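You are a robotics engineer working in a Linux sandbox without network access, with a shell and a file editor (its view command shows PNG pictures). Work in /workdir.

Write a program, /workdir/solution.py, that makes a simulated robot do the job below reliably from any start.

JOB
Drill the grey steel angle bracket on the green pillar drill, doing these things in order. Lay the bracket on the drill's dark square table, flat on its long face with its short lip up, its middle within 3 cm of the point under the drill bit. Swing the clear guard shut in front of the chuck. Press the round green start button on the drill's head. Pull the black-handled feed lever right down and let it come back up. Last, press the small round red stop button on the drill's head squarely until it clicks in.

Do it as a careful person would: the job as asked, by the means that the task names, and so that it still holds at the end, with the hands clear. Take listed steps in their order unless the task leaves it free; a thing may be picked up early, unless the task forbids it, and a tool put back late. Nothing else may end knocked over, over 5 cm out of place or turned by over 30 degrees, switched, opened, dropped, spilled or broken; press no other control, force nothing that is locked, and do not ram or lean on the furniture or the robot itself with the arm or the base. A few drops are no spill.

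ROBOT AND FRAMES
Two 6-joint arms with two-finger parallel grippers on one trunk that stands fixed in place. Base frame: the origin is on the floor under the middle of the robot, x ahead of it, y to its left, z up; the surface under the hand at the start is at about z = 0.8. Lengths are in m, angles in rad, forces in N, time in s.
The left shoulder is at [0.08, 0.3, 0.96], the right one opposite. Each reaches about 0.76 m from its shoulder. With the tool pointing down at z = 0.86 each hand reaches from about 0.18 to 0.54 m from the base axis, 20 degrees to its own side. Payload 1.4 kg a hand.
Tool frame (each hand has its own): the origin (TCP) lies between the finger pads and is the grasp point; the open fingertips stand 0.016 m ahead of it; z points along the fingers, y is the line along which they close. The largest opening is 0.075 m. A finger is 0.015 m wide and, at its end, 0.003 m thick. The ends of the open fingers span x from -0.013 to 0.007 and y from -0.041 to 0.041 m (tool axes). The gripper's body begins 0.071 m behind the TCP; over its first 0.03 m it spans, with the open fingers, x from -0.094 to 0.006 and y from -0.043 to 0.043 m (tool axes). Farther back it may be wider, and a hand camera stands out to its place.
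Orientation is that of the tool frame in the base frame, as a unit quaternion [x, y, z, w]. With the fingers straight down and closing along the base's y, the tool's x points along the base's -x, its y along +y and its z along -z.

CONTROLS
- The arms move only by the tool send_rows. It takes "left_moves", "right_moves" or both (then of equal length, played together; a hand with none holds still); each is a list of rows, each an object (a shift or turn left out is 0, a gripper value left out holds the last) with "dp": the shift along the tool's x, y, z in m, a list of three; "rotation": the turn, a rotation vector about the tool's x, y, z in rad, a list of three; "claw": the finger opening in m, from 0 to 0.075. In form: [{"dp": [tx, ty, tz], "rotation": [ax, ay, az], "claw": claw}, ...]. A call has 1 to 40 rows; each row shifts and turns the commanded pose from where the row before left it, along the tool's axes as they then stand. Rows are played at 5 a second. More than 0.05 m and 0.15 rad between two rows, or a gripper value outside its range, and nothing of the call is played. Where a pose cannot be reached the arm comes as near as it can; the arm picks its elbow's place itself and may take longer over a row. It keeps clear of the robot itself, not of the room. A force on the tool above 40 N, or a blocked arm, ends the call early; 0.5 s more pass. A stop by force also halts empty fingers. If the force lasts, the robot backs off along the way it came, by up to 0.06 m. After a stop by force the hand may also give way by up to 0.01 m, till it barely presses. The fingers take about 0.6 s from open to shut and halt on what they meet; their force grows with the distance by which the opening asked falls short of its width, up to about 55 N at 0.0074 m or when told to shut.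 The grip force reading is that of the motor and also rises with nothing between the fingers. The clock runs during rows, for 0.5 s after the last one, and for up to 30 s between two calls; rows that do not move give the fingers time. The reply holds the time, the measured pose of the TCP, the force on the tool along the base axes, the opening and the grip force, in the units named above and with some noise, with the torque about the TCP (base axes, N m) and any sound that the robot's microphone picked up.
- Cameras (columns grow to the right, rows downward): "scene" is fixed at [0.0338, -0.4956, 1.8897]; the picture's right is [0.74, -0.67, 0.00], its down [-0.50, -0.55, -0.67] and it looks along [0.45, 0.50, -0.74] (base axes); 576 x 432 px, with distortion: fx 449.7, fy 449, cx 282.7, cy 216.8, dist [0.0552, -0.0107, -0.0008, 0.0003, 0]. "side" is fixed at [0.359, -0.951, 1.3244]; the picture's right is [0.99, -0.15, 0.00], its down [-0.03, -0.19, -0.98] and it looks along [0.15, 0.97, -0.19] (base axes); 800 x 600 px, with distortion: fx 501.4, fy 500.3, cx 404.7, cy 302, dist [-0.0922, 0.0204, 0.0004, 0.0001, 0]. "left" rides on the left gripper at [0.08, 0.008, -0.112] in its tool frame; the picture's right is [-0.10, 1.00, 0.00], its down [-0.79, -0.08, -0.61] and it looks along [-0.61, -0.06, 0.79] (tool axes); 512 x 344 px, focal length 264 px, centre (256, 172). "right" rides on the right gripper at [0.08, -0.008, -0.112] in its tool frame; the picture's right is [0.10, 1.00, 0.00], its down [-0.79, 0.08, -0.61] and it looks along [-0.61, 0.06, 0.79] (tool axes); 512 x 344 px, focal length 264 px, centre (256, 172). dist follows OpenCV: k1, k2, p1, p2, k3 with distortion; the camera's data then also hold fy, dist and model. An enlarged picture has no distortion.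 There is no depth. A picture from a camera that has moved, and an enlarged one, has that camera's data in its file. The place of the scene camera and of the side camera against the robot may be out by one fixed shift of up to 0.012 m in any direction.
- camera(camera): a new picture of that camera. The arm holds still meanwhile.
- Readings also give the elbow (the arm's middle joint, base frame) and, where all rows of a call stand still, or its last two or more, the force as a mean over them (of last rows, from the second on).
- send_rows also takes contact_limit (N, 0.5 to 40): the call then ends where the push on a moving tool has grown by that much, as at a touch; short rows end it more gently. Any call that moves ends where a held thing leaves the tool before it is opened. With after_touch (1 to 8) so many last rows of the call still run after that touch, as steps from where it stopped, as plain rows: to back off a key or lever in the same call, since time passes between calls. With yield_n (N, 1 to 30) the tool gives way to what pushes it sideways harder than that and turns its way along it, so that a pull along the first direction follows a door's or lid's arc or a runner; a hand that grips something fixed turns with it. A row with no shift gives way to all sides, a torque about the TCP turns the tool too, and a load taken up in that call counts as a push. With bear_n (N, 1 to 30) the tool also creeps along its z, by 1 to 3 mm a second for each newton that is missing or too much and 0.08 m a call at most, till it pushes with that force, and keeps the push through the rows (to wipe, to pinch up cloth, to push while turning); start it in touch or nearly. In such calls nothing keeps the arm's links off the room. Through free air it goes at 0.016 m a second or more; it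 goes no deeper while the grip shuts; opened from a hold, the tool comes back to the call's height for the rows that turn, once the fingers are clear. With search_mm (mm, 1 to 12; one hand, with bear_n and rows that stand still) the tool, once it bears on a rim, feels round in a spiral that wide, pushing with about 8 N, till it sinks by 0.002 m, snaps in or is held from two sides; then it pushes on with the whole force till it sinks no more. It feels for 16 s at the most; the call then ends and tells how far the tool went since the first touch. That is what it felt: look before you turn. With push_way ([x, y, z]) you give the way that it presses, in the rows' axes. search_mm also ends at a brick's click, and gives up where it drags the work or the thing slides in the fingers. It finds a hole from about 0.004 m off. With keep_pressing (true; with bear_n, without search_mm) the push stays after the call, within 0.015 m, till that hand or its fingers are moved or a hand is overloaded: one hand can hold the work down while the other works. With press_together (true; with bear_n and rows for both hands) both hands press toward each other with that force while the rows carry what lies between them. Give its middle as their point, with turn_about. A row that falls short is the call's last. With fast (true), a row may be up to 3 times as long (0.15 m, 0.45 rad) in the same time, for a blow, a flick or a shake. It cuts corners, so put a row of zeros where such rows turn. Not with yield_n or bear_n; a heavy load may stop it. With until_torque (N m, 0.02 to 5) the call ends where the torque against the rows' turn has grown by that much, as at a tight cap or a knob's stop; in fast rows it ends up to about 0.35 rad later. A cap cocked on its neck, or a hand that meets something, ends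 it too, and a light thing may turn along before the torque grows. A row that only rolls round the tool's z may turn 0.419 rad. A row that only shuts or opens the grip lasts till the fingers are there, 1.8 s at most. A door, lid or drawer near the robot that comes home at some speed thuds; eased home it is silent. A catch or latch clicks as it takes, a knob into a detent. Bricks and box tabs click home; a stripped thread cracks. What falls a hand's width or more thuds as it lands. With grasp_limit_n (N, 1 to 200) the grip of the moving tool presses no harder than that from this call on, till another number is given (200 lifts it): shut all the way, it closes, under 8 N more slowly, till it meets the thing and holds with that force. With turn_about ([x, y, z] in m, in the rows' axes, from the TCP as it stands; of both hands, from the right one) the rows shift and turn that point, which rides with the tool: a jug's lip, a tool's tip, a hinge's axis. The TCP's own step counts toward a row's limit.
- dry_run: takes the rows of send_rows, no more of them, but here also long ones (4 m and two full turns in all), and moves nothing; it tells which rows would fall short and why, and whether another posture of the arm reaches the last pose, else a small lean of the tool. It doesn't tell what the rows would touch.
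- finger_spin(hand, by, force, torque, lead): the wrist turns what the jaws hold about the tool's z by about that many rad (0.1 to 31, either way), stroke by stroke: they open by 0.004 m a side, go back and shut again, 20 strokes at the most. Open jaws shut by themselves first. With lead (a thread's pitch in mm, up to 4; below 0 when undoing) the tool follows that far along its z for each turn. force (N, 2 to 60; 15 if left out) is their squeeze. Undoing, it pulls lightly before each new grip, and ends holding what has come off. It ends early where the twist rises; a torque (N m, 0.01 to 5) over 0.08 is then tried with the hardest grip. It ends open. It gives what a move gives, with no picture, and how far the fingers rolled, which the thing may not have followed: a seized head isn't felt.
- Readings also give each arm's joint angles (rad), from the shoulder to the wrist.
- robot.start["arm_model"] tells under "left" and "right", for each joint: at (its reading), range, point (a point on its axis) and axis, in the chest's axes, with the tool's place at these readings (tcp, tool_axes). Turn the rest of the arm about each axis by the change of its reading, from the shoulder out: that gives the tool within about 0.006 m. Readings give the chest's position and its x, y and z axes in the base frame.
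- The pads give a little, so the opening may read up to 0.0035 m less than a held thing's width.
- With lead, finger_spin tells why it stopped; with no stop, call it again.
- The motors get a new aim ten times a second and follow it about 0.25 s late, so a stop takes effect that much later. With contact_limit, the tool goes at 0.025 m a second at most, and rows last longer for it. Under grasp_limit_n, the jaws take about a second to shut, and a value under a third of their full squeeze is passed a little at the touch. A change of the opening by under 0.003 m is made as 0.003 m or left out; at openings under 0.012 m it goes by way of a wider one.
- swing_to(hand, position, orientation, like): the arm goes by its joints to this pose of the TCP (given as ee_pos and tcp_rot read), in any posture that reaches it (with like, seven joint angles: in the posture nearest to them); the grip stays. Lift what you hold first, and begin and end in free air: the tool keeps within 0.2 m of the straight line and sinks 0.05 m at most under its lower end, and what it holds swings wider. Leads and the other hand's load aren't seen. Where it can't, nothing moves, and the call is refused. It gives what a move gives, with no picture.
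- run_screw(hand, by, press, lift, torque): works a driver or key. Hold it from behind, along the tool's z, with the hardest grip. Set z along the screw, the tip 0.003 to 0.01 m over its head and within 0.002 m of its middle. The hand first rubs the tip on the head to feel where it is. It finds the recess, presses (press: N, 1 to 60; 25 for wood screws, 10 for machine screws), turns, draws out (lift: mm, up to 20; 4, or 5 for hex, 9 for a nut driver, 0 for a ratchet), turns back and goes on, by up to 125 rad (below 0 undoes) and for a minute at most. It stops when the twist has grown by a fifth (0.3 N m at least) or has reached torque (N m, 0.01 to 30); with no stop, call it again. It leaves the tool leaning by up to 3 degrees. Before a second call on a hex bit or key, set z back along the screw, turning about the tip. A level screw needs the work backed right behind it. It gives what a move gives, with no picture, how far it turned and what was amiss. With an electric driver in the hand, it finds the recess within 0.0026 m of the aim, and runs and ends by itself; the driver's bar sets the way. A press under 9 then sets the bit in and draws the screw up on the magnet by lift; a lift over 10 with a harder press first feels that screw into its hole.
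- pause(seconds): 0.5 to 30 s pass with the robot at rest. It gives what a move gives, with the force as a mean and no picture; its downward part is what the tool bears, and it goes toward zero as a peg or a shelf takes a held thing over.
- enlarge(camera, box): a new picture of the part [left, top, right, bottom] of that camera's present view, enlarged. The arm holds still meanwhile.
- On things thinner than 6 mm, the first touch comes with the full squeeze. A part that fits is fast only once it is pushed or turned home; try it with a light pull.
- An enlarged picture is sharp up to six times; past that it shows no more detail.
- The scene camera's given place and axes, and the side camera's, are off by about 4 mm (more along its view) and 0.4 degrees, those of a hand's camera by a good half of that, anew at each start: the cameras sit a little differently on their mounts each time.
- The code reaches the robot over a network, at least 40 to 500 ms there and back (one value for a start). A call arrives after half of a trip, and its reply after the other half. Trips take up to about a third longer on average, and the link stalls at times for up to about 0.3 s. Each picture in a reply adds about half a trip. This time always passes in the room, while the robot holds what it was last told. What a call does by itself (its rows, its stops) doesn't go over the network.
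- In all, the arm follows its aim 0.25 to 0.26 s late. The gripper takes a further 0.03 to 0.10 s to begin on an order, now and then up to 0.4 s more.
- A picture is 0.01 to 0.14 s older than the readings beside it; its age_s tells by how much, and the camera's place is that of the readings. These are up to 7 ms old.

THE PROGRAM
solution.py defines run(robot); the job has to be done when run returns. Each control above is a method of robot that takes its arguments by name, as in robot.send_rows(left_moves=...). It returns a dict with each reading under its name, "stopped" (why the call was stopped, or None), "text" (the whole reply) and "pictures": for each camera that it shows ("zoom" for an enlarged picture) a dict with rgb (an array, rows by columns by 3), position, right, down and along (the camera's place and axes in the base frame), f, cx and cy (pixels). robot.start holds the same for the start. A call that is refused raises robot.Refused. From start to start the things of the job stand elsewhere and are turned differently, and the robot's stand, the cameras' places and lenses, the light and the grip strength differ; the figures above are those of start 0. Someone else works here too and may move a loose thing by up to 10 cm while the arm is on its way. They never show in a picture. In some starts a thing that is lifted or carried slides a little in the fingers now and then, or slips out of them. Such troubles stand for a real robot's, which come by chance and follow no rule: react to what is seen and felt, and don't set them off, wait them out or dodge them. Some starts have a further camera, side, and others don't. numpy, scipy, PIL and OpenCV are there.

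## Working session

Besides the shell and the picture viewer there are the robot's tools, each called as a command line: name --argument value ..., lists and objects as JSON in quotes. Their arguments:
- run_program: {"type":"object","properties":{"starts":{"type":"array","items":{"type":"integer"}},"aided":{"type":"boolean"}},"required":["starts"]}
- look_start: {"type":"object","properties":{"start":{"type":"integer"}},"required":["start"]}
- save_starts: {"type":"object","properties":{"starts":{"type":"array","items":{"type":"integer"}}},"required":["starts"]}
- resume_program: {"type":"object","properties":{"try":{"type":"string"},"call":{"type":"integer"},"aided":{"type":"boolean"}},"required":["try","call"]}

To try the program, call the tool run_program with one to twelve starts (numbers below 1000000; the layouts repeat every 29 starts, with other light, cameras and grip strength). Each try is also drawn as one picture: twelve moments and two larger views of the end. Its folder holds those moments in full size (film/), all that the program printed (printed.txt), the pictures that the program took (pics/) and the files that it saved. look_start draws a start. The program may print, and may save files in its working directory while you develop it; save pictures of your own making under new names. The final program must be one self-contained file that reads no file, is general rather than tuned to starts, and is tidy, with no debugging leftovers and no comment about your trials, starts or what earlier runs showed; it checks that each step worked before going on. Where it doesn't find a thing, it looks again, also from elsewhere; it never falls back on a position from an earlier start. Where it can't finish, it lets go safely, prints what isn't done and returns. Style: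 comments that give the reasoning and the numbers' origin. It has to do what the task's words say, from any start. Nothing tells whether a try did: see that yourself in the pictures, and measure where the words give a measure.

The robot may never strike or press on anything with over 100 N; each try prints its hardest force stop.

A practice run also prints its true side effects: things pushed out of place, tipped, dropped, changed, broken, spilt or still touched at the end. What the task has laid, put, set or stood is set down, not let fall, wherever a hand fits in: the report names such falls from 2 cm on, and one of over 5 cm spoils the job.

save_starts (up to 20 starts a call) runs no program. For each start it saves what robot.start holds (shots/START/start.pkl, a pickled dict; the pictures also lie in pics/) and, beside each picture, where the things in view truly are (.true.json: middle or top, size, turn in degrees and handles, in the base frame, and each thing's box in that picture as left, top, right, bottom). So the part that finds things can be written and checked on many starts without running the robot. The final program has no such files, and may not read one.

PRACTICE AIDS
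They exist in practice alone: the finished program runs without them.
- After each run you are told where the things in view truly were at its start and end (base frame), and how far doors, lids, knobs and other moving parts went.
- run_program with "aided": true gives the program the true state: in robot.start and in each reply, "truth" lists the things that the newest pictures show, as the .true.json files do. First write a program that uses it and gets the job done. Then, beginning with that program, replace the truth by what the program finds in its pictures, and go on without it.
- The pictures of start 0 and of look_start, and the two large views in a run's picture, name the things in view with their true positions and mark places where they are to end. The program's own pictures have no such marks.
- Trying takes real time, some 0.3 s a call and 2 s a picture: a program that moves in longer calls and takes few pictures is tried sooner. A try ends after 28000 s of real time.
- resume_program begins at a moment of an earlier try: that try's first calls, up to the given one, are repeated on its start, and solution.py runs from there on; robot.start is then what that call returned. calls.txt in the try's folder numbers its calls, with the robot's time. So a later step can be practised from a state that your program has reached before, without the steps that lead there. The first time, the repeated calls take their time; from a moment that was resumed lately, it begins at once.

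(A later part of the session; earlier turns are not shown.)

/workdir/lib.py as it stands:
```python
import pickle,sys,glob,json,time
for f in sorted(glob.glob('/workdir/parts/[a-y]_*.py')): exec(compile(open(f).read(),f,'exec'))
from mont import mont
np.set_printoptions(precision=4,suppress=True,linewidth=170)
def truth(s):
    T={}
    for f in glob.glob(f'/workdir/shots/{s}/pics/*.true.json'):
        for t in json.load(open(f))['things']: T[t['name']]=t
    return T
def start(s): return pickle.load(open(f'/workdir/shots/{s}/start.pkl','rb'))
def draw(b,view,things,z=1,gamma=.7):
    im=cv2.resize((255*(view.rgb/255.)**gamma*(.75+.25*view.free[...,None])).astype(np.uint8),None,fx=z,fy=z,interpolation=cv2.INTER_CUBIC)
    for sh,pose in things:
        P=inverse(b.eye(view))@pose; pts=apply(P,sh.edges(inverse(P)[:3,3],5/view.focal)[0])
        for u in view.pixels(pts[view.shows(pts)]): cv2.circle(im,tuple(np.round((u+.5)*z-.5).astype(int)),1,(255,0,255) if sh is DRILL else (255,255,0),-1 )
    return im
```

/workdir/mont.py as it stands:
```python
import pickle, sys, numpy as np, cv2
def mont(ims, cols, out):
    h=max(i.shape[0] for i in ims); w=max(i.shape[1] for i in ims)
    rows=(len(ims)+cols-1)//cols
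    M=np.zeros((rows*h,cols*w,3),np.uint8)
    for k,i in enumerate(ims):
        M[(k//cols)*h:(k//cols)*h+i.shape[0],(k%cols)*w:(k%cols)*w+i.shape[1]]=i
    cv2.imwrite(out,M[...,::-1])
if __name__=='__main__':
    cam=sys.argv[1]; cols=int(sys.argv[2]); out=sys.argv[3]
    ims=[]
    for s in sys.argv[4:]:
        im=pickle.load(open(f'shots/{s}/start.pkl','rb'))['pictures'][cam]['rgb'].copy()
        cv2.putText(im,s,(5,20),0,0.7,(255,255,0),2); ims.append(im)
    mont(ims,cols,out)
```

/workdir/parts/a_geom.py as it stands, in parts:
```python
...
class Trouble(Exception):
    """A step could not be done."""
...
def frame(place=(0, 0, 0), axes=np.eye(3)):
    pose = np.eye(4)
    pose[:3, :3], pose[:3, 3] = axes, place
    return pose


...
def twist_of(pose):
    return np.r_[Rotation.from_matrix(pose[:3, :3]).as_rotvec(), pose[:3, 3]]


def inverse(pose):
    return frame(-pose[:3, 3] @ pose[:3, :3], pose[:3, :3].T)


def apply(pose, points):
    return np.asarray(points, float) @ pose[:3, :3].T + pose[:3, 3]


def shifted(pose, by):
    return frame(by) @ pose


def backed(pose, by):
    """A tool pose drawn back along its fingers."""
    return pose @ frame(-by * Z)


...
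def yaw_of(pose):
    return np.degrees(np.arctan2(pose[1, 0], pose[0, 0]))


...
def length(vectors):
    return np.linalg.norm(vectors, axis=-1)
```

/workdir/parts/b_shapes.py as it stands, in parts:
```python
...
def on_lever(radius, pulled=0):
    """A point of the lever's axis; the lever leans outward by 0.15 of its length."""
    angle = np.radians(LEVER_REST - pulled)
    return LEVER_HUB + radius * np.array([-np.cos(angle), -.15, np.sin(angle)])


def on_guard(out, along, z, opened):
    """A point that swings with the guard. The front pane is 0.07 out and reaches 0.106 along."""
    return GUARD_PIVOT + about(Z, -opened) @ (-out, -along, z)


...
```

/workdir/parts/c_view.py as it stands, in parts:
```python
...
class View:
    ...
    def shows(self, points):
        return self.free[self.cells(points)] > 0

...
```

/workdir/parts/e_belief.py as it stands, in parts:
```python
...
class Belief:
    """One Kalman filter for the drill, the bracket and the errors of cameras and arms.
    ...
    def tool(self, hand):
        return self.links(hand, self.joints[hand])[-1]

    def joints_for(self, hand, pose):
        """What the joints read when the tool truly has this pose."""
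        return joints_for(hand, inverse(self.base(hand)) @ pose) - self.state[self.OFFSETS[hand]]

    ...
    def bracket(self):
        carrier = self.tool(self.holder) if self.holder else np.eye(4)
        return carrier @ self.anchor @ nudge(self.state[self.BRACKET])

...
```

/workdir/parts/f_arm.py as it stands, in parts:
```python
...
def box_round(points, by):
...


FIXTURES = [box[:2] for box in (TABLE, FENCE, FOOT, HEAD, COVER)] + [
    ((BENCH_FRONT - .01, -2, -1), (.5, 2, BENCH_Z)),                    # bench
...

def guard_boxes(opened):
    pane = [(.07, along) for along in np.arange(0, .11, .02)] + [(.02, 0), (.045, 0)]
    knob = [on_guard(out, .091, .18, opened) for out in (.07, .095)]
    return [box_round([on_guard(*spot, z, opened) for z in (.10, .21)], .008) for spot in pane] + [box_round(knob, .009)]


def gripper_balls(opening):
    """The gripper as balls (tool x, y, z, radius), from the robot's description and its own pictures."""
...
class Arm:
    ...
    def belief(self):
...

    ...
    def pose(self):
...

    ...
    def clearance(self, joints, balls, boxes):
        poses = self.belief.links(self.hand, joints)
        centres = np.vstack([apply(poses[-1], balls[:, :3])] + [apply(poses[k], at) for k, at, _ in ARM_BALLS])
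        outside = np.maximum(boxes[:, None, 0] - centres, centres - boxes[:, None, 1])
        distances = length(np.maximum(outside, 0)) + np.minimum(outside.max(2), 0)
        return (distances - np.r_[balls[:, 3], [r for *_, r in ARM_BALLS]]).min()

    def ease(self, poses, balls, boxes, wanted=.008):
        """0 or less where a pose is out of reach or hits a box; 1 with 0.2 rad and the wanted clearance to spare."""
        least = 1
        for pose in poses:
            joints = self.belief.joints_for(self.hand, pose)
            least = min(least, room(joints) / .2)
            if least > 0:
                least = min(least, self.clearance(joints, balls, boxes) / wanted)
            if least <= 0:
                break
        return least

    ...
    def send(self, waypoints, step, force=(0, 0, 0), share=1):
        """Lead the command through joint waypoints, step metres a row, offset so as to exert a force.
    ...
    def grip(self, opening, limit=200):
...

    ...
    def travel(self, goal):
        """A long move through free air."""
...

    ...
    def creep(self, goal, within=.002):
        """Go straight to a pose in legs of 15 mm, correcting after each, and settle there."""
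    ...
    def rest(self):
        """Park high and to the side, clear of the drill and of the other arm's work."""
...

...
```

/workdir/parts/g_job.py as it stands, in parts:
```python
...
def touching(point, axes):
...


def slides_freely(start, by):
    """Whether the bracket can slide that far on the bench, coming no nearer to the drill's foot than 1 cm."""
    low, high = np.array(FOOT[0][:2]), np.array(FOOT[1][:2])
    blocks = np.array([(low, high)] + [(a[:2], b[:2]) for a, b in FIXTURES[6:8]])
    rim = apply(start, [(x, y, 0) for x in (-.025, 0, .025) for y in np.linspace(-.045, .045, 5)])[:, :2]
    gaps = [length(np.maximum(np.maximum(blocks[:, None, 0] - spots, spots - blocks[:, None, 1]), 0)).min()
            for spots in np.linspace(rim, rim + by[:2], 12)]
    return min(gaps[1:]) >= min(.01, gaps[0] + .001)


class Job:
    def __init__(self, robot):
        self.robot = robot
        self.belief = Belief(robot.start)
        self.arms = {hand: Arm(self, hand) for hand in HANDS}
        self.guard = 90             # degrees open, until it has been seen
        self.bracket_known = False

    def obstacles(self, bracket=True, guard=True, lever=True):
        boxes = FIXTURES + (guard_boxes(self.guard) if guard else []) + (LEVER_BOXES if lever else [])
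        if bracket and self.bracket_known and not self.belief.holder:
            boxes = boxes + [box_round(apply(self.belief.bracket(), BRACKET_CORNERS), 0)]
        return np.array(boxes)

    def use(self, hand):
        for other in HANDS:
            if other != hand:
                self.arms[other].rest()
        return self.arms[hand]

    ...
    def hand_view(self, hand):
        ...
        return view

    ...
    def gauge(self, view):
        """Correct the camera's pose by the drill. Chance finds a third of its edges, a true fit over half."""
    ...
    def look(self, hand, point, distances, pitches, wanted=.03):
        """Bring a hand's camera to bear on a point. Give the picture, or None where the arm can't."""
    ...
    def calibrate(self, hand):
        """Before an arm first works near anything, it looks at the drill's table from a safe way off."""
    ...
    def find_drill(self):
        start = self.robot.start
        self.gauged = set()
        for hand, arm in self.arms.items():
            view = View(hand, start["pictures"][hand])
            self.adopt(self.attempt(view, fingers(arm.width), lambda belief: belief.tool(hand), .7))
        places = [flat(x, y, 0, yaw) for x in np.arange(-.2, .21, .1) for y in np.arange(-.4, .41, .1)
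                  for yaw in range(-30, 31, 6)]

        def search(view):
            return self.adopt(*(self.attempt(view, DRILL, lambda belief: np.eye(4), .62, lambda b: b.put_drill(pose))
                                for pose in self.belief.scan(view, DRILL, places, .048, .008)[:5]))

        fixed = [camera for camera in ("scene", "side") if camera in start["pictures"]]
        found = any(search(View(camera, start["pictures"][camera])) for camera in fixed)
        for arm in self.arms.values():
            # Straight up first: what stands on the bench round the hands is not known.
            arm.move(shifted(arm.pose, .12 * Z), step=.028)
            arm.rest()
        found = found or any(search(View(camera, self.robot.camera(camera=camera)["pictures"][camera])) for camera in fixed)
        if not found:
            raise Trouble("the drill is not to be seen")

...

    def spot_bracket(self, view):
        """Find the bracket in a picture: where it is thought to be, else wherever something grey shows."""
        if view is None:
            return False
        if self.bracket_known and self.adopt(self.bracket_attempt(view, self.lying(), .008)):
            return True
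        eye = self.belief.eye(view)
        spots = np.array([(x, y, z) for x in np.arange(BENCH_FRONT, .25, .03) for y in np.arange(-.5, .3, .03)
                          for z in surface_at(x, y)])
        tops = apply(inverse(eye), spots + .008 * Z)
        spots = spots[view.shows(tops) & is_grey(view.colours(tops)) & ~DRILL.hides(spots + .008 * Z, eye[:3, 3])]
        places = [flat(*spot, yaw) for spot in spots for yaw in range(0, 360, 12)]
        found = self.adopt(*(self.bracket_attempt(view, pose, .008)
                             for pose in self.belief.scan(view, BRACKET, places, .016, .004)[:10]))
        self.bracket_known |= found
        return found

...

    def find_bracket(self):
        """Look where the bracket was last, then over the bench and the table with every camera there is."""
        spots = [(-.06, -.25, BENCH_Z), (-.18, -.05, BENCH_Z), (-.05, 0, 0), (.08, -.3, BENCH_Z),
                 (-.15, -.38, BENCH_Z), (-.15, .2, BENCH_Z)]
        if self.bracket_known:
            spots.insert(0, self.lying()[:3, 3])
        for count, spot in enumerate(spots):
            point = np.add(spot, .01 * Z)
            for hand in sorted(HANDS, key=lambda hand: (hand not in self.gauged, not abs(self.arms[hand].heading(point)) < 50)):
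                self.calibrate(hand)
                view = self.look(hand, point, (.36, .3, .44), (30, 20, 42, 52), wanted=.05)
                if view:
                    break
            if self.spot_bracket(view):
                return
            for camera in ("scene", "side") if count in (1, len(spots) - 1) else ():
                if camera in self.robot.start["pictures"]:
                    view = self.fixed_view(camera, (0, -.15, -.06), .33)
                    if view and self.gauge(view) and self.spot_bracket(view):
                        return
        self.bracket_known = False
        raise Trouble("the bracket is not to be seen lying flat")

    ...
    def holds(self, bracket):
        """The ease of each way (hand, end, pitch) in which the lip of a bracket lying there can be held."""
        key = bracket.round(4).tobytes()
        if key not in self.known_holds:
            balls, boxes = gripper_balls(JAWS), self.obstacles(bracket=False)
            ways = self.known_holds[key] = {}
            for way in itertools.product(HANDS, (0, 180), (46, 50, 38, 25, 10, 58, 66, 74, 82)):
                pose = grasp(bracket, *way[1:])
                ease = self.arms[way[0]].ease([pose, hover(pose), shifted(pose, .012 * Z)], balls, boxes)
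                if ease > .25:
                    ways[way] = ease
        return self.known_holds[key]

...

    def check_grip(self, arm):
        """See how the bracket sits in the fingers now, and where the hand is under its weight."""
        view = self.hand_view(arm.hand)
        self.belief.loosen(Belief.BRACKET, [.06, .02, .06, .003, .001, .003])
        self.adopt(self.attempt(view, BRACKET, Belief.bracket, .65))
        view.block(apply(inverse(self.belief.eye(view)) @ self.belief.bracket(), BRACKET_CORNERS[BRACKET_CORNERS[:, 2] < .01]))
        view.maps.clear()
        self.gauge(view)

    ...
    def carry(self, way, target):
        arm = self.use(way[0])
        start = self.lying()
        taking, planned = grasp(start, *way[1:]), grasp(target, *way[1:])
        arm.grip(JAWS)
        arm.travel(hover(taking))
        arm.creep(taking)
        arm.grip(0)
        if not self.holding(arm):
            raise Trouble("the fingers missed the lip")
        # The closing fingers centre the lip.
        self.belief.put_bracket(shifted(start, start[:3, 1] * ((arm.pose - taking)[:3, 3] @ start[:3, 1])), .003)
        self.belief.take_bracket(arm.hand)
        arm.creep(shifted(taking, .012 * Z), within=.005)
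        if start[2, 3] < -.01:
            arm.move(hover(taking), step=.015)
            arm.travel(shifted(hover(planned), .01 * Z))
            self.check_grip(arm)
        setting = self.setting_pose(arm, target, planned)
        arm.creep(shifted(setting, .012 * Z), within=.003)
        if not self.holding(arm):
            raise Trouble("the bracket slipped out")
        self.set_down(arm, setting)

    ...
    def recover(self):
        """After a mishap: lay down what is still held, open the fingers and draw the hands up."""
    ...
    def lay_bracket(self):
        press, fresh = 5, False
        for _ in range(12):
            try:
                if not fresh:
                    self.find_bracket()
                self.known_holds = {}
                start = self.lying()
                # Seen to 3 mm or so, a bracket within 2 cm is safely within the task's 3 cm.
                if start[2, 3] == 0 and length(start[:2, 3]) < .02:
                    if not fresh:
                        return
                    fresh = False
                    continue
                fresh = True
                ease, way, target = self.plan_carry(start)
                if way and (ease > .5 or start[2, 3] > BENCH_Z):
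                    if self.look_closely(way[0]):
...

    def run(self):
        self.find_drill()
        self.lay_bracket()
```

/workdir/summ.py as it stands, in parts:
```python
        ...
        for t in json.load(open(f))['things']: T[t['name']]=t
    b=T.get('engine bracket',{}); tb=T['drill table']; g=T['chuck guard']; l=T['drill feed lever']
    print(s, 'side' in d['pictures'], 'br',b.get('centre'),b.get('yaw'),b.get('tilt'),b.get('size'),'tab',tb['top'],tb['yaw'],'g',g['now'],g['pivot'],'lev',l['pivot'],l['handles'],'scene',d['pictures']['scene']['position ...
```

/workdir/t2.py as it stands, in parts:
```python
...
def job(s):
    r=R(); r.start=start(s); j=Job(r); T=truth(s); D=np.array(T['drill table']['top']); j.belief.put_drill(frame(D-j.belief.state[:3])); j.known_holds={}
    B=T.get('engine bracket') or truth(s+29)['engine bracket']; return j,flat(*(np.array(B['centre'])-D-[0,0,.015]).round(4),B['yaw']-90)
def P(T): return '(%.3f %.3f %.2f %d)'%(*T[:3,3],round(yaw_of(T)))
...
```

```bash
cd /workdir && python3 - <<'E'
s=open('parts/f_arm.py').read()
i=s.index("FIXTURES = ["); j=s.index("def guard_boxes")
s=s[:i]+'''def box_distances(points, boxes):
    """From each box (rows) to each point (columns); below 0 inside."""
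    outside = np.maximum(boxes[:, None, 0] - points, points - boxes[:, None, 1])
    return length(np.maximum(outside, 0)) + np.minimum(outside.max(2), 0)


CLAMPS = [((x - .016, -.143, BENCH_Z), (x + .016, .143, -.095)) for x in (-.107, .212)]
FIXTURES = [box[:2] for box in (TABLE, FENCE, FOOT, HEAD, COVER)] + CLAMPS + [
    ((BENCH_FRONT - .01, -2, -1), (.5, 2, BENCH_Z)),                    # bench
    ((.135, -.035, BENCH_Z), (.205, .035, .25)),                        # column
    ((-.020, -.020, .123), (.020, .020, .25)),                          # chuck
    ((-.010, -.010, .075), (.010, .010, .125)),                         # bit
    ((-.100, -2, BENCH_Z), (.5, -.53, .15)),                            # the neighbouring workplaces
    ((-.130, .40, BENCH_Z), (.5, 2, 0))]
BUTTON_BOXES = [box_round([*BUTTONS, LAMP], np.array([0, .011, .011]))]
LEVER_BOXES = [box_round([on_lever(r)], .014) for r in np.arange(.03, .2, .02)]


'''+s[j:]
s=s.replace('''        outside = np.maximum(boxes[:, None, 0] - centres, centres - boxes[:, None, 1])
        distances = length(np.maximum(outside, 0)) + np.minimum(outside.max(2), 0)
        return (distances - np.r_''','''        return (box_distances(centres, boxes) - np.r_''')
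open('parts/f_arm.py','w').write(s)
s=open('parts/g_job.py').read()
i=s.index("def slides_freely"); j=s.index("class Job")
s=s[:i]+'''def slides_freely(start, by):
    """Whether the bracket can slide that far, keeping 1 cm from the drill's foot or drawing away from it."""
    blocks = np.array([FOOT[:2], *CLAMPS])[:, :, :2]
    rim = apply(start, [(x, y, 0) for x in (-.025, 0, .025) for y in np.linspace(-.045, .045, 7)])[:, :2]
    shares = np.linspace(0, 1, 12)
    gaps = np.array([box_distances(rim + share * by[:2], blocks).min() for share in shares])
    return (gaps >= np.minimum(.01, gaps[0] + .3 * shares * length(by))).all()


'''+s[j:]
i=s.index("    def obstacles("); j=s.index("    def use(")
s=s[:i]+'''    def obstacles(self, but=None):
        """Boxes round everything near the drill but the thing that is to be touched."""
        things = {"guard": guard_boxes(self.guard), "lever": LEVER_BOXES, "buttons": BUTTON_BOXES}
        if self.bracket_known and not self.belief.holder:
            things["bracket"] = [box_round(apply(self.belief.bracket(), BRACKET_CORNERS), 0)]
        return np.array(FIXTURES + [box for name in things if name != but for box in things[name]])

'''+s[j:]
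s=s.replace("self.obstacles(bracket=False)",'self.obstacles(but="bracket")')
s=s.replace("        self.gauged = set()\n        for hand","        for hand").replace("        self.bracket_known = False\n\n    def obst","        self.bracket_known = False\n        self.gauged = set()         # hands whose camera has seen the drill\n        self.known_holds = {}\n\n    def obst")
s=s[:s.index("    def run(self):")]
s+='''    # -- guard, buttons, lever

    def easiest(self, choices, poses_for, opening, but):
        """Of choices (hand, tool axes), the first that is easy, or else the easiest, for all the poses of a step."""
        balls, boxes = gripper_balls(opening), self.obstacles(but)
        ease, hand, axes = max(((min(self.arms[hand].ease(poses_for(axes), balls, boxes), .6), hand, axes)
                                for hand, axes in choices), key=lambda item: item[0])
        if ease <= 0:
            raise Trouble("no hand reaches the " + but)
        return hand, axes

    def see_guard(self, hand):
        """Measure the guard's angle by the yellow strip along its clear pane."""
        self.arms[hand].grip(.075)
        view = self.look(hand, (-.05, .05, .17), (.3, .35, .26), (70, 60, 80), wanted=.04)
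        if view is None:
            raise Trouble("the guard cannot be looked at")
        to_camera = inverse(self.belief.eye(view))

        def yellow(opened, z):
            points = apply(to_camera, [on_guard(.07, along, z, opened) for along in np.linspace(.004, .102, 20)])
            return view.colours(points) @ (.5, .5, -1) * view.shows(points)

        # Yellow signs hang behind the drill, so only what is yellower than above and below it counts.
        angles = np.arange(0, 101, 2)
        scores = [np.clip(yellow(a, .21) - np.maximum(yellow(a, .198), yellow(a, .222)), 0, .6).mean() for a in angles]
        if max(scores) > .15:
            self.guard = angles[np.argmax(scores)]
        return max(scores) > .15

    def shut_guard(self):
        def pushing(axes, opened, off=0):
            # Low on the pane, under its knob.
            return touching(on_guard(.073 + off, .06, .125, opened), axes)

        choices = [(hand, aim(yaw, pitch, roll)) for hand in HANDS[::-1] for roll in (0, -60)
                   for yaw in (-40, -30, -50) for pitch in (80, 72, 86)]
        hand, axes = self.easiest(choices, lambda axes: [pushing(axes, a) for a in (90, 45, 0, -8)], 0, "guard")
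        self.calibrate(hand)
        arm = self.use(hand)
        self.see_guard(hand)
        arm.grip(0)
        arm.travel(pushing(axes, self.guard, .04))
        arm.creep(pushing(axes, self.guard, .012), within=.004)
        arm.heard = ""
        arm.send([self.belief.joints_for(hand, pushing(axes, a)) for a in np.arange(self.guard, 9, -8)], .012)
        # The catch clicks as it takes; each step past the shut angle adds some 7 N.
        for opened in (6, 3, 0, -3, -6, -9):
            if "click" not in arm.heard:
                arm.move(pushing(axes, opened))
        self.guard = 0
        arm.move(backed(pushing(axes, 0, .03), .02))
        seen = self.see_guard(hand)
        if (self.guard > 10 and seen) or ("click" not in arm.heard and (self.guard > 2 or not seen)):
            raise Trouble("the guard has not latched")

    def patch(self, view, point):
        spots = apply(inverse(self.belief.eye(view)), point + [(0, y, z) for y in (-.003, 0, .003) for z in (-.003, 0, .003)])
        return np.median(view.colours(spots), axis=0) if view.shows(spots).mean() > .6 else None

    def see_panel(self, hand):
        """Look at the head. Give the green button's place, the red one's, and whether the lamp is lit."""
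        self.calibrate(hand)
        self.arms[hand].grip(.075)
        for aside in (0, -.03, .03):
            view = self.look(hand, (-.079, aside, .31), (.24, .28, .32), (85, 75, 92), wanted=.04)
            colours = [self.patch(view, point) for point in (*BUTTONS, LAMP, LAMP + (.007, .022, 0))] if view else [None]
            if all(colour is not None for colour in colours):
                greener = (colours[0] - colours[1]) @ (-1, 1, 0)
                if abs(greener) > .5:
                    return (*BUTTONS[::1 if greener > 0 else -1], (colours[2] - colours[3]).mean() > .5)
        raise Trouble("the drill's buttons are not to be made out")

    def switch(self, on):
        """Press the green or the red button, with shut fingers along its axis, unless the lamp shows it done."""
        def poses_for(axes):
            return [touching(button + depth * X, axes) for button in BUTTONS for depth in (-.04, .004)]

        choices = [(hand, aim(yaw, pitch, roll)) for yaw, pitch in ((0, 89), (5, 87), (-5, 87), (10, 85), (-10, 85))
                   for roll in (0, 90, -90) for hand in HANDS]
        hand, axes = self.easiest(choices, poses_for, 0, "buttons")
        green, red, lit = self.see_panel(hand)
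        if lit == on and self.pressed == on:
            return
        arm, face = self.use(hand), touching(green if on else red, axes)
        arm.grip(0)
        arm.travel(shifted(face, -.035 * X))
        self.gauge(self.hand_view(hand))
        arm.creep(shifted(face, -.006 * X), within=.0012)
        arm.heard = ""
        self.pressed = on
        # The button goes in by 4 mm. Aiming at a force rather than deeper keeps the tip from skidding.
        for force in (2, 5, 9, 14):
            arm.move(shifted(face, .004 * X), step=.004, force=force * X)
            if "click" in arm.heard:
                break
        arm.move(shifted(face, -.002 * X))
        arm.move(shifted(face, -.04 * X), step=.015)
        if self.see_panel(hand)[2] != on:
            raise Trouble("the lamp shows that the drill has not " + ("started" if on else "stopped"))

    def pull_lever(self):
        radius = .175

        def holding(axes, pulled):
            return frame(on_lever(radius, pulled), axes)

        def move(pulled, force, step=.012):
            way = on_lever(1, pulled + 1) - on_lever(1, pulled)
            arm.move(holding(axes, pulled), step, force=force * way / length(way))

        def angle():
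            x, _, z = arm.pose[:3, 3] - LEVER_HUB
            return LEVER_REST - np.degrees(np.arctan2(z, -x))

        choices = [(hand, aim(yaw, pitch)) for hand in HANDS for yaw in (10, 20, 0) for pitch in (100, 92, 108, 84)]
        hand, axes = self.easiest(choices, lambda axes: [holding(axes, a) for a in range(0, 105, 26)], .03, "lever")
        self.calibrate(hand)
        arm = self.use(hand)
        arm.grip(.06)
        arm.travel(backed(holding(axes, 0), .075))
        self.gauge(self.hand_view(hand))
        arm.creep(holding(axes, 0))
        # A light grip lets the handle turn between the pads as the lever swings.
        arm.grip(0, limit=22)
        if not .018 < arm.width < .038:
            raise Trouble("the fingers missed the lever's 27 mm handle")
        arm.trim = np.zeros(6)
        pulled, force, stalled = 0, 3, 0
        # Each step aims a little ahead, and what it falls short adds to the pull. At its stop the
        # lever gives no more though the pull grows; the handle's turn in the fingers may hide 10 degrees.
        while stalled < 3:
            if force > 24 or pulled > LEVER_TRAVEL + 15:
                raise Trouble("the lever does not come to its stop")
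            before, ahead = pulled, pulled + (11 if pulled < 75 else 4)
            move(ahead, force)
            pulled = angle()
            force += .4 * (ahead - pulled)
            stalled = stalled + 1 if pulled > LEVER_TRAVEL - 15 and pulled - before < .8 else 0
        self.drilled = True
        for back in np.linspace(pulled, 0, 7):
            move(back, 2 + 4 * back / LEVER_TRAVEL, step=.015)
        arm.grip(.06)
        arm.move(backed(holding(axes, 0), .08), step=.015)

    def repeat(self, step):
        for left in (2, 1, 0):
            try:
                return step()
            except Trouble as trouble:
                if not left:
                    raise
                print("Trying again:", trouble)
                self.recover()

    def finish(self):
        for arm in self.arms.values():
            arm.rest()


def run(robot):
    job = Job(robot)
    steps = [("find the drill", job.find_drill),
             ("lay the bracket under the bit", job.lay_bracket),
             ("shut the guard", lambda: job.repeat(job.shut_guard)),
             ("start the drill", lambda: job.repeat(lambda: job.switch(True))),
             ("pull the feed lever", lambda: job.repeat(job.pull_lever)),
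             ("stop the drill", lambda: job.repeat(lambda: job.switch(False))),
             ("take the hands away", job.finish)]
    while steps:
        steps[0][1]()
        steps.pop(0)
'''
s=s.replace("        self.known_holds = {}\n\n    def obst","        self.known_holds = {}\n        self.pressed = False        # whether the button pressed last was the green one\n\n    def obst")
open('parts/g_job.py','w').write(s)
E
cat > harness.py <<'E'
"development only: logs every call, and every fit against the truth"
import sys; sys.path.insert(0,'/workdir')
import lib, pickle, numpy as np, time, traceback
from lib import *
class Proxy:
    def __init__(s,robot,replay=None):
        s.r=robot; s.start=robot.start; s.Refused=getattr(robot,'Refused',KeyError); s.log=[('start',{},robot.start)]; s.T={}; s.take(robot.start); s.replay=replay; s.t=0
    def take(s,o):
        for t in o.get('truth',[]) or []: s.T[t['name']]=t
        s.t=o.get('time',getattr(s,'t',0))
    def __getattr__(s,n):
        def f(**k):
            o=s.replay[len(s.log)][2] if s.replay else getattr(s.r,n)(**k)
            s.log.append((n,k,o)); s.take(o)
            ex=[l for l in o['text'].split('\n') if l.startswith(('heard','stopped')) or 'out of reach' in l or 'itself' in l]
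            if ex: out('   !',len(s.log)-1,[e[:110] for e in ex])
            return o
        return f
LOG=[]
def out(*a): LOG.append(' '.join(str(x) for x in a))
def P(T): return '(%.3f %.3f %.3f y%.0f)'%(*T[:3,3],yaw_of(T))
def instrument(px,pics):
    S={}
    def wrap(cls,name,after=None,before=None):
        f=getattr(cls,name)
        def g(self,*a,**k):
            if cls is Job: S['job']=self
            if before: before(self,*a,**k)
            r=f(self,*a,**k)
            if after: after(self,r,*a,**k)
            return r
        setattr(cls,name,g)
    def tb():
        B=px.T.get('engine bracket'); D=px.T.get('drill table')
        return '' if not B or not D else 'true (%.3f %.3f %.3f y%.0f t%s)'%(*(np.array(B['centre'])-D['top']-[0,0,.015]),B['yaw']-90,B['tilt'])
    def now(n): return px.T.get(n,{}).get('now')
    def head(n,fmt=lambda *a,**k:''): return lambda s,*a,**k: out('#%d t%.0f %s'%(len(px.log)-1,px.t,n),fmt(*a,**k))
    ft=Belief.fit
    def fit(b,view,shape,where):
        T0=b.tool(view.camera) if view.camera in HANDS else None
        q=ft(b,view,shape,where); S['q']=q; S['d']=twist_of(inverse(T0)@b.tool(view.camera)) if T0 is not None else np.zeros(6)
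        if shape is BRACKET: S.setdefault('bq',[]).append(round(float(q),2))
        return q
    Belief.fit=fit
    def shot(j,v,tag):
        if v is None: return
        im=draw(j.belief,v,[(DRILL,np.eye(4))]+([(BRACKET,j.belief.bracket())] if j.bracket_known else [])); im=cv2.resize(im,(512,344))
        if v.camera in HANDS: im=np.ascontiguousarray(im[::-1,::-1])
        cv2.putText(im,'%d %s %s'%(len(px.log)-1,v.camera,tag),(5,18),0,.6,(255,255,0),2); pics[len(px.log)-1]=im
    def ag(j,r,v): out('   gauge #%d'%(len(px.log)-1),v.camera,'q%.2f'%S['q'],np.degrees(S['d'][:3]).round(1),(S['d'][3:]*1000).round()); shot(j,v,'q%.2f'%S['q'])
    wrap(Job,'gauge',ag)
    def asb(j,r,v): out('   spot',r,S.pop('bq',''),P(j.belief.bracket()),tb()); shot(j,v,str(r))
    wrap(Job,'spot_bracket',asb)
    wrap(Job,'check_grip',lambda j,r,a: out('   grip',S.pop('bq',''),P(j.belief.bracket()),np.degrees(twist_of(j.belief.bracket())[:3]).round(1),'moved',np.degrees(j.belief.state[4:7]).round(1),(j.belief.state[7:10]*1000).round(),tb()))
    wrap(Job,'carry',before=head('carry',lambda w,t:'%s %s'%(w,P(t))))
    wrap(Job,'drag',before=head('drag',lambda h,ax,by,p:'%s %s %s'%(h,by.round(3),p)))
    wrap(Job,'see_guard',lambda j,r,h: out('   guard',r,j.guard,'true',now('chuck guard')))
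    wrap(Job,'see_panel',lambda j,r,h: out('   panel',h,r[2]))
    for n in ('find_bracket','set_down','shut_guard','switch','pull_lever','recover','finish'): wrap(Job,n,before=head(n))
    def ac(a,r,goal,**k): out('   creep',a.hand[0],'#%d'%(len(px.log)-1),((a.pose-goal)[:3,3]*1000).round(1),np.degrees(twist_of(inverse(goal)@a.pose)[:3]).round(1),'trim',np.degrees(a.trim).round(1))
    wrap(Arm,'creep',ac)
    def am(a,r,pose,step=0,**k):
        if 'force' in k: out('      push',a.hand[0],np.round(k['force'],1),((a.pose-pose)[:3,3]*1000).round(1),np.degrees(twist_of(inverse(pose)@a.pose)[:3]).round(1),'F',px.log[-1][2][a.hand+'_force'],'w',a.width,'lev %.1f'%(LEVER_REST-np.degrees(np.arctan2(a.pose[2,3]-.3,.02-a.pose[0,3]))),now('drill feed lever'))
    wrap(Arm,'move',am)
def run(robot,replay=None):
    px=Proxy(robot,replay); pics={}; instrument(px,pics); t0=time.process_time()
    lib.print=lambda *a: (out('PRINT',*a),print(*a))
    try: lib.run(px)
    except Exception: out(traceback.format_exc()); print(traceback.format_exc()[-600:])
    out('calls',len(px.log),'t',px.t,'cpu %.0f'%(time.process_time()-t0)); print(LOG[-1])
    if replay: print('\n'.join(LOG)); return pics
    open('dev.txt','w').write('\n'.join(LOG)+'\n'); pickle.dump(px.log,open('calls.pkl','wb')); pickle.dump({k:cv2.imencode('.jpg',v)[1] for k,v in pics.items()},open('shots.pkl','wb'))
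E
cat > solution.py <<'E'
import sys; sys.path.insert(0,'/workdir')
from harness import run
E
cat > vs.py <<'E'
import sys,pickle,cv2,glob
from mont import mont
r=glob.glob(f'runs/{sys.argv[1]}*')[0]; S=pickle.load(open(r+'/shots.pkl','rb')); sc=float(sys.argv[3]); ks=[int(k) for k in sys.argv[4:]] or list(S)
mont([cv2.resize(cv2.imdecode(S[k],1),None,fx=sc,fy=sc,interpolation=cv2.INTER_AREA) for k in ks],int(sys.argv[2]),'v/a.png')
E
python3 t2.py | awk '$1==24||$1==12||$1==1||$1==26'; df -h /workdir | tail -1
```

```text
1 (-0.029 -0.176 -0.12 0) DRAG r [-0.03 -0.03] p40 r0 r0/50 1.00 (-0.068 -0.035 0.00 20) l0/74 1.00 (-0.008 0.000 0.00 0) 1s
12 (-0.058 -0.172 -0.12 0) DRAG r [ 0.03 -0.06] p40 r0 r0/50 1.00 (-0.068 -0.035 0.00 20) l0/74 1.00 (-0.008 0.000 0.00 0) 1s
24 (-0.141 -0.165 -0.12 0) DRAG r [-0.03 -0.03] p40 r0 l0/74 1.00 (-0.008 0.000 0.00 0) 0s
26 (-0.089 -0.186 -0.12 0) DRAG r [ 0.03 -0.03] p40 r0 r0/50 1.00 (-0.058 -0.035 0.00 20) l0/74 1.00 (-0.008 0.000 0.00 0) 0s
/dev/vda        252G  1.9G   80G   3% /
```

run_program --starts '[6]' --aided true

```text
start 6: the program ran to its end; ended at 287 s after 172 calls; force stops 0; side effects: drill feed is still touched; picture: runs/009_start6/film.png
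truly, at the start (base frame, m): engine bracket middle [0.569, -0.295, 0.815], turned 90.0 degrees; drill table top [0.65, -0.05, 0.92], turned -90.0 degrees; chuck guard middle [0.633, 0.067, 1.076], turned to 90.0 degrees (shut 0.0, open 100.0); pillar drill start button middle [0.576, -0.022, 1.25], slid to -0.0 (shut 0.0, open 0.004); drill feed lever middle [0.591, -0.139, 1.305], turned to -0.0 degrees (shut 0.0, open 100.0); pillar drill stop button middle [0.576, -0.078, 1.25], slid to -0.0 (shut 0.0, open 0.004); wire wheel start button middle [0.581, -0.66, 0.86], slid to -0.0 (shut 0.0, open 0.004); wire wheel stop button middle [0.581, -0.715, 0.86], slid to -0.0 (shut 0.0, open 0.004); pressed parts bin middle [0.67, 0.52, 0.84], turned -90.0 degrees; eccentric shaft middle [0.474, -0.97, 0.842], turned 90.0 degrees
truly, at the end (base frame, m): engine bracket middle [0.64, -0.052, 0.935], turned 92.0 degrees; drill table top [0.65, -0.05, 0.92], turned -90.0 degrees; chuck guard middle [0.614, -0.036, 1.076], turned to 0.0 degrees (shut 0.0, open 100.0); pillar drill start button middle [0.576, -0.022, 1.25], slid to -0.0 (shut 0.0, open 0.004); drill feed lever middle [0.562, -0.139, 1.177], turned to 69.0 degrees (shut 0.0, open 100.0); pillar drill stop button middle [0.576, -0.078, 1.25], slid to -0.0 (shut 0.0, open 0.004); drill quill middle [0.65, -0.05, 1.087], slid to 0.0552 (shut 0.0, open 0.08); drill chuck middle [0.65, -0.05, 1.014], turned to 416411.5 degrees (shut 0.0, open 360.0)
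truly, parts that move: chuck guard turns from 0 (shut) to 100 (open) degrees: 90 at the start, 0 to 90 on the way, 0 at the end; pillar drill start button slides from 0 (shut) to 4 (open) mm: -0 at the start, -0 to 3.6 on the way, -0 at the end; drill feed lever turns from 0 (shut) to 100 (open) degrees: -0 at the start, -0 to 80.2 on the way, 69 at the end; pillar drill stop button slides from 0 (shut) to 4 (open) mm: -0 at the start, -0 to -0 on the way, -0 at the end; wire wheel start button slides from 0 (shut) to 4 (open) mm: -0 at the start, -0 to -0 on the way, -0 at the end; wire wheel stop button slides from 0 (shut) to 4 (open) mm: -0 at the start, -0 to -0 on the way, -0 at the end; drill chuck turns from 0 (shut) to 360 (open) degrees: 0 at the start, 0 to 416412 on the way, 416412 at the end; drill quill slides from 0 (shut) to 80 (open) mm: -0 at the start, -0 to 64.1 on the way, 55.2 at the end
Trying again: the right hand was stopped: stopped in row 2 (right hand): the arm was blocked (hand on something outside); the commanded pose is now the measured one
Trying again: the right hand was stopped: stopped in row 2 (right hand): the arm was blocked (hand on something outside); the commanded pose is now the measured one
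rows + [{}])
    ~~~~~~~~~^^^^^^^^^^^^^
  File "/workdir/parts/f_arm.py", line 143, in play
    self.take_in(self.job.robot.send_rows(**{self.hand + "_moves": rows[first:first + 40]}, **options))
    ~~~~~~~~~~~~^^^^^^^^^^^^^^^^^^^^^^^^^^^^^^^^^^^^^^^^^^^^^^^^^^^^^^^^^^^^^^^^^^^^^^^^^^^^^^^^^^^^^^^
  File "/workdir/parts/f_arm.py", line 139, in take_in
    raise Trouble("the %s hand was stopped: %s" % (self.hand, reply["stopped"]))
lib.Trouble: the right hand was stopped: stopped in row 4 (right hand): the arm was blocked (hand on something outside); the commanded pose is now the measured one

calls 173 t 287.1 cpu 12
```

```bash
cd /workdir && sed 's/ -0\./ -./g; s/ 0\./ ./g; s/  */ /g' runs/009_start6/dev.txt | cut -c1-150 | head -95; python3 vs.py 009 4 .75
```

```text
#6 t16 find_bracket 
 gauge #8 right q0.97 [ 1. -.6 .6] [-3. -6. -4.]
 gauge #10 right q0.91 [-0.1 -.1 .1] [-2. -. .]
 spot True [0.88, .91, .9, .65, .9, .69, .9, .88, .9, .9] (-0.079 -.245 -.120 y0) true (-0.081 -.245 -.120 y0 t0)
 gauge #12 right q0.77 [-0. -.2 .1] [-0. -. -1.]
 spot True [0.71] (-0.077 -.243 -.120 y0) true (-0.081 -.245 -.120 y0 t0)
#12 t28 carry ('right', 0, 50) (-0.058 .000 .000 y0)
 creep r #19 [-0.6 .5 1.3] [ .1 -.1 .1] trim [-0.1 .4 -.4 -.5 .1 -.2]
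 creep r #21 [ 4.4 -. .8] [ .1 -1.2 . ] trim [-0.1 .4 -.4 -.5 .1 -.2]
 gauge #24 right q0.88 [-0.3 .5 -.7] [ 4. 1. -1.]
 grip [0.94] (-0.103 .000 .071 y0) [ .5 -1.7 .3] moved [-0.1 -.2 -.4] [-1. . 2.] true (-0.103 .001 .069 y0 t2)
 creep r #30 [-0.6 .7 .2] [0. .3 . ] trim [-0.2 1.7 -1. 1.6 .8 . ]
#30 t57 set_down 
 creep r #34 [0.4 .6 3.2] [-0.2 -.6 .1] trim [-0.5 1.8 .1 3.1 1.2 .9]
 gauge #40 right q0.91 [ .4 -.1 . ] [-0. -1. 1.]
 spot True [0.87] (-0.056 -.001 .000 y0) true (-0.057 .000 .000 y0 t0)
#40 t70 carry ('right', 0, 74) (-0.008 .000 .000 y0)
 creep r #47 [ .3 .2 -.2] [-0.3 .1 . ] trim [-0.2 .8 -.7 -.7 .5 -.2]
 creep r #51 [0.7 .3 1.5] [ . -.2 .3] trim [-0. -.2 .4 2.3 -. .6]
 creep r #55 [ .8 -.3 1.4] [ .1 -.1 .1] trim [-0.3 1.4 -.4 2.1 1. -. ]
#55 t93 set_down 
 creep r #57 [ .7 -.1 .1] [-0.2 -.1 -.1] trim [-0.1 1.5 .8 1. .4 -.1]
#61 t102 find_bracket 
 gauge #63 right q0.88 [ .2 . -. ] [-2. 1. -.]
 spot True [0.94] (-0.009 -.002 .000 y2) true (-0.010 -.002 .000 y2 t0)
#63 t104 shut_guard 
 gauge #66 left q0.91 [ .3 1. -.1] [ 1. -. 2.]
 gauge #69 left q0.80 [0.5 .2 .3] [ . -4. -1.]
 guard True 90 true 90.0
 creep l #73 [0.7 .5 1.7] [-0. -.3 -.1] trim [-0.2 .6 -.5 -. .3 .1]
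 ! 76 ['heard: click']
 gauge #80 left q0.79 [-0.4 -. -. ] [ . 2. -.]
 guard True 0 true .0
#80 t142 switch 
 gauge #84 right q0.80 [ .1 -.1 -. ] [ 1. . -5.]
 panel right False
 gauge #87 right q0.81 [-0.2 -.1 -. ] [1. 1. 1.]
 creep r #90 [-0.1 -.4 .7] [ . .1 -. ] trim [-0.2 .9 -1.5 1.4 .5 .1]
 ! 91 ['heard: click']
 push r [2. . .] [ .3 -1.5 -. ] [ . .4 -.2] F [-11.0, -6.3, -7.0] w .0 lev 30.0 -.0
 gauge #96 right q0.82 [-0.1 -.1 -. ] [ . 1. -2.]
 panel right True
#96 t171 pull_lever 
 gauge #99 right q0.67 [ .1 -.1 -. ] [-0. -1. .]
 creep r #104 [-1.2 . -.3] [ . -.1 . ] trim [-0.2 .3 -.3 .2 .5 .1]
 push r [-1.8 . -2.4] [1.9 2.2 5.1] [-1.2 -1.2 -.8] F [4.9, -.4, 4.9] w .0291 lev 9.3 9.2
 push r [-1.6 . -3.3] [1.3 2.3 5.1] [-1.3 -1. -1.5] F [5.8, .2, 6.2] w .0294 lev 18.6 18.7
 push r [-1.3 . -4.2] [-0. 2.4 2.8] [-1.2 -.9 -1.8] F [3.6, .4, 7.2] w .0294 lev 28.8 28.9
 push r [-0.6 . -4.7] [0.7 2.2 8.3] [-1.1 -1.9 -2. ] F [4.0, 1.2, 6.4] w .0297 lev 37.0 37.1
 push r [ .1 . -5.8] [ .6 .7 11.4] [-0.9 -2.5 -1.9] F [1.6, 1.6, 7.2] w .03 lev 44.3 44.1
 push r [ 1.1 . -7.2] [-0.1 .7 1.2] [-0.7 -.2 -1.9] F [0.7, 2.3, 8.6] w .0302 lev 54.9 54.8
 push r [ 2.4 . -7. ] [-1.2 .7 3.3] [-0.3 -.2 -1.6] F [-2.6, 2.3, 7.2] w .0302 lev 64.8 64.6
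 push r [ 3.8 . -6.9] [-0.3 .7 -.2] [ .2 .1 -1.2] F [-4.5, 2.2, 7.5] w .03 lev 75.8 75.6
 push r [ 4.3 . -6.6] [-0.7 .9 .5] [ .1 -.2 -.9] F [-3.8, 2.4, 7.6] w .03 lev 79.5 79.3
 push r [ 4.8 . -6.4] [-5.2 .9 7.1] [ . -.6 -.3] F [-14.4, -.3, 8.1] w .0297 lev 80.6 80.1
 push r [ 5.6 . -7.2] [-6.9 .9 8.9] [-0.1 -1.3 -.1] F [-17.7, -1.0, 7.8] w .0297 lev 80.9 80.1
 push r [ 6.6 . -8.3] [-6.7 1.1 6.8] [-0.1 -1. -.1] F [-18.2, -.7, 9.3] w .0297 lev 81.9 80.1
 push r [ 7.5 . -9.2] [-7.1 1.5 4.8] [ . -.7 -. ] F [-19.8, -2.1, 9.2] w .0297 lev 83.2 80.1
 push r [ 8.4 . -9.8] [-6. 1.6 5. ] [-0.3 -1. .5] F [-19.8, -1.4, 8.5] w .03 lev 84.7 80.1
 push r [ 9.3 . -10.3] [-6.6 2.1 7.1] [-0.3 -1.4 .4] F [-20.0, -1.5, 10.4] w .03 lev 85.6 80.1
 push r [ 10.3 . -11.1] [-5.7 2.7 6.7] [-0.3 -1.4 .4] F [-20.1, -.9, 9.7] w .0297 lev 86.7 80.1
 ! 122 ['stopped in row 2 (right hand): the arm was blocked (hand on something outside); the commanded pose is now the ']
PRINT Trying again: the right hand was stopped: stopped in row 2 (right hand): the arm was blocked (hand on something outside); the commanded pose is 
#122 t210 recover 
#125 t214 pull_lever 
 gauge #128 right q0.68 [ . -.1 -. ] [-0. . .]
 creep r #134 [-0.8 -.1 -1. ] [ .1 .1 -.1] trim [-0.3 .3 .2 -.2 .4 .3]
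 push r [-1.8 . -2.4] [2.2 2.2 4.4] [-0.9 -.9 -.5] F [8.8, .4, 8.2] w .0291 lev 9.4 9.1
 push r [-1.6 . -3.3] [1.5 2.7 3.2] [-1.3 -1. -1.5] F [5.7, -.2, 5.7] w .0294 lev 19.3 19.2
 push r [-1.2 . -3.9] [1.9 2.5 6. ] [-1.3 -1.4 -1.8] F [6.0, .1, 5.5] w .0294 lev 28.2 28.1
 push r [-0.6 . -4.9] [1.2 2.1 6.4] [-1.2 -1.5 -2.2] F [5.0, 2.3, 5.7] w .0297 lev 37.1 36.8
 push r [ .1 . -5.8] [0.7 1.9 9.1] [-0.6 -1.9 -1.9] F [3.2, 2.3, 6.8] w .0302 lev 45.1 44.7
 push r [ 1.1 . -6.9] [-0.1 1. 4.9] [-0.3 -.7 -1.7] F [1.0, 2.8, 7.8] w .0302 lev 54.5 54.0
 push r [ 2.4 . -7.2] [-1.1 .9 3.7] [-0.1 -.6 -1.2] F [0.0, 2.5, 7.4] w .03 lev 64.2 63.7
 push r [ 3.9 . -7.1] [-1.6 1.2 2.7] [ . -.3 -.6] F [-1.8, 2.1, 7.2] w .03 lev 74.2 73.6
 push r [ 5.3 . -6.7] [-7.4 1. 10. ] [ .1 -.7 -.3] F [-17.9, -1.1, 8.2] w .0297 lev 81.1 80.1
 push r [ 6.3 . -8. ] [-6.6 1.1 7.8] [ .2 -.9 . ] F [-19.0, -1.4, 7.2] w .0297 lev 81.8 80.1
 push r [ 7.2 . -8.9] [-6.3 1.5 5.4] [ . -.8 .2] F [-18.6, -1.3, 8.7] w .0297 lev 83.1 80.1
 push r [ 8.1 . -9.6] [-6.6 1.9 5.9] [ . -.9 .2] F [-18.2, -2.2, 9.1] w .0297 lev 84.3 80.1
 push r [ 9.1 . -10.2] [-6.8 2.4 6.6] [ . -1.3 .5] F [-19.9, -1.5, 10.7] w .0297 lev 85.2 80.1
 push r [ 10.1 . -11. ] [-6.1 2.8 6.5] [ . -1.3 .4] F [-19.7, -1.2, 10.4] w .0297 lev 86.3 80.1
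 push r [ 11.1 . -11.6] [-5.4 3. 6.3] [-0. -1.3 .6] F [-21.1, -2.0, 9.5] w .0297 lev 87.6 80.2
 push r [ 12.1 . -12.2] [-7.1 2.9 8.7] [-0.1 -1.3 .5] F [-24.4, -2.3, 10.6] w .0297 lev 87.9 80.2
 ! 152 ['stopped in row 2 (right hand): the arm was blocked (hand on something outside); the commanded pose is now the ']
PRINT Trying again: the right hand was stopped: stopped in row 2 (right hand): the arm was blocked (hand on something outside); the commanded pose is 
#152 t254 recover 
#155 t258 pull_lever 
 gauge #158 right q0.68 [ .3 -.1 -.1] [-0. -1. -.]
 creep r #163 [-0.3 .9 -. ] [-0.2 . .2] trim [-0.3 .8 -1.4 1.2 .5 .4]
 push r [-1.8 . -2.4] [2. 1.1 3.7] [-0.6 -.9 -.7] F [5.8, .4, 6.3] w .0291 lev 9.6 9.9
 push r [-1.6 . -3.2] [1.3 1.2 2.9] [-0.9 -.8 -1.4] F [5.3, .3, 6.0] w .0294 lev 19.6 20.1
 push r [-1.1 . -3.8] [2.6 1.6 6.1] [-1.1 -1.2 -1.7] F [3.8, .2, 6.8] w .0294 lev 28.5 29.0
 push r [-0.6 . -4.8] [2.4 1.6 7.3] [-0.6 -1.7 -1.7] F [4.2, 1.7, 6.9] w .0297 lev 37.0 37.5
 push r [ .1 . -5.8] [1.3 .9 9.4] [-0.4 -1.9 -1.8] F [3.4, 1.6, 7.6] w .0297 lev 44.9 45.3
 push r [ 1.1 . -7. ] [ 1.1 -.1 5.5] [-0.2 -1.4 -2. ] F [2.2, 2.0, 7.2] w .0302 lev 54.1 54.5
```

View /workdir/v/a.png

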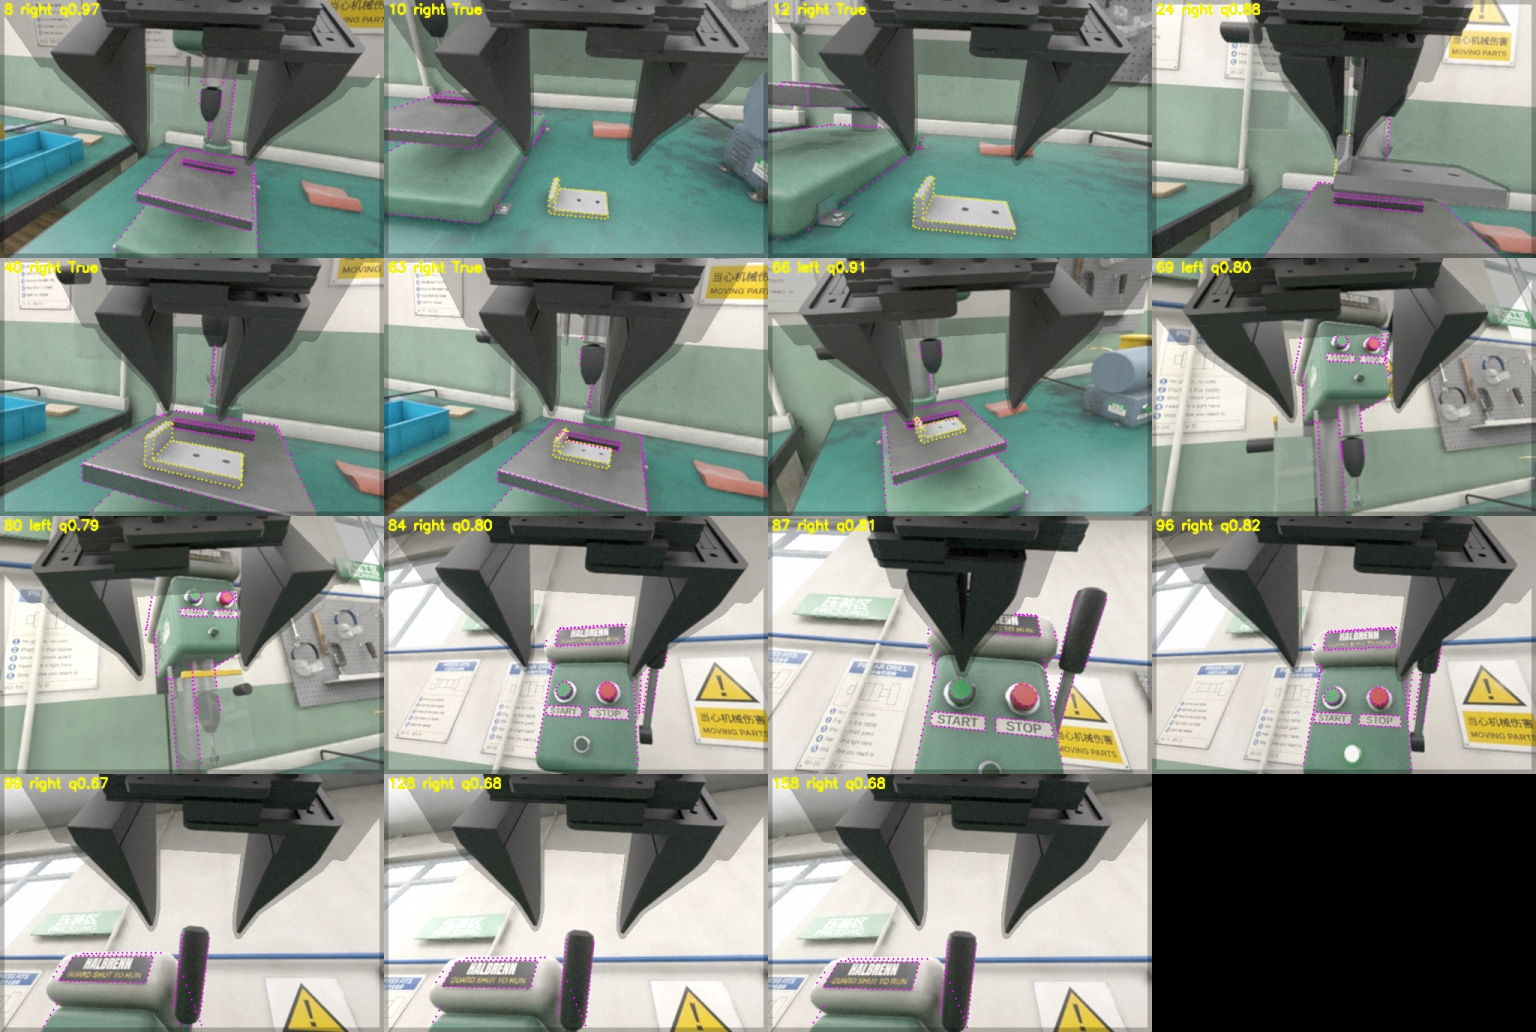

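```bash
cd /workdir && cat > solution.py <<'E'
import sys; sys.path.insert(0,'/workdir')
import harness, lib
def go(robot):
    j=lib.Job(robot); j.find_drill(); j.shut_guard(); j.switch(True); j.pull_lever(); j.switch(False); j.finish()
lib.run=go
run=harness.run
E
```

```text
(no output)
```

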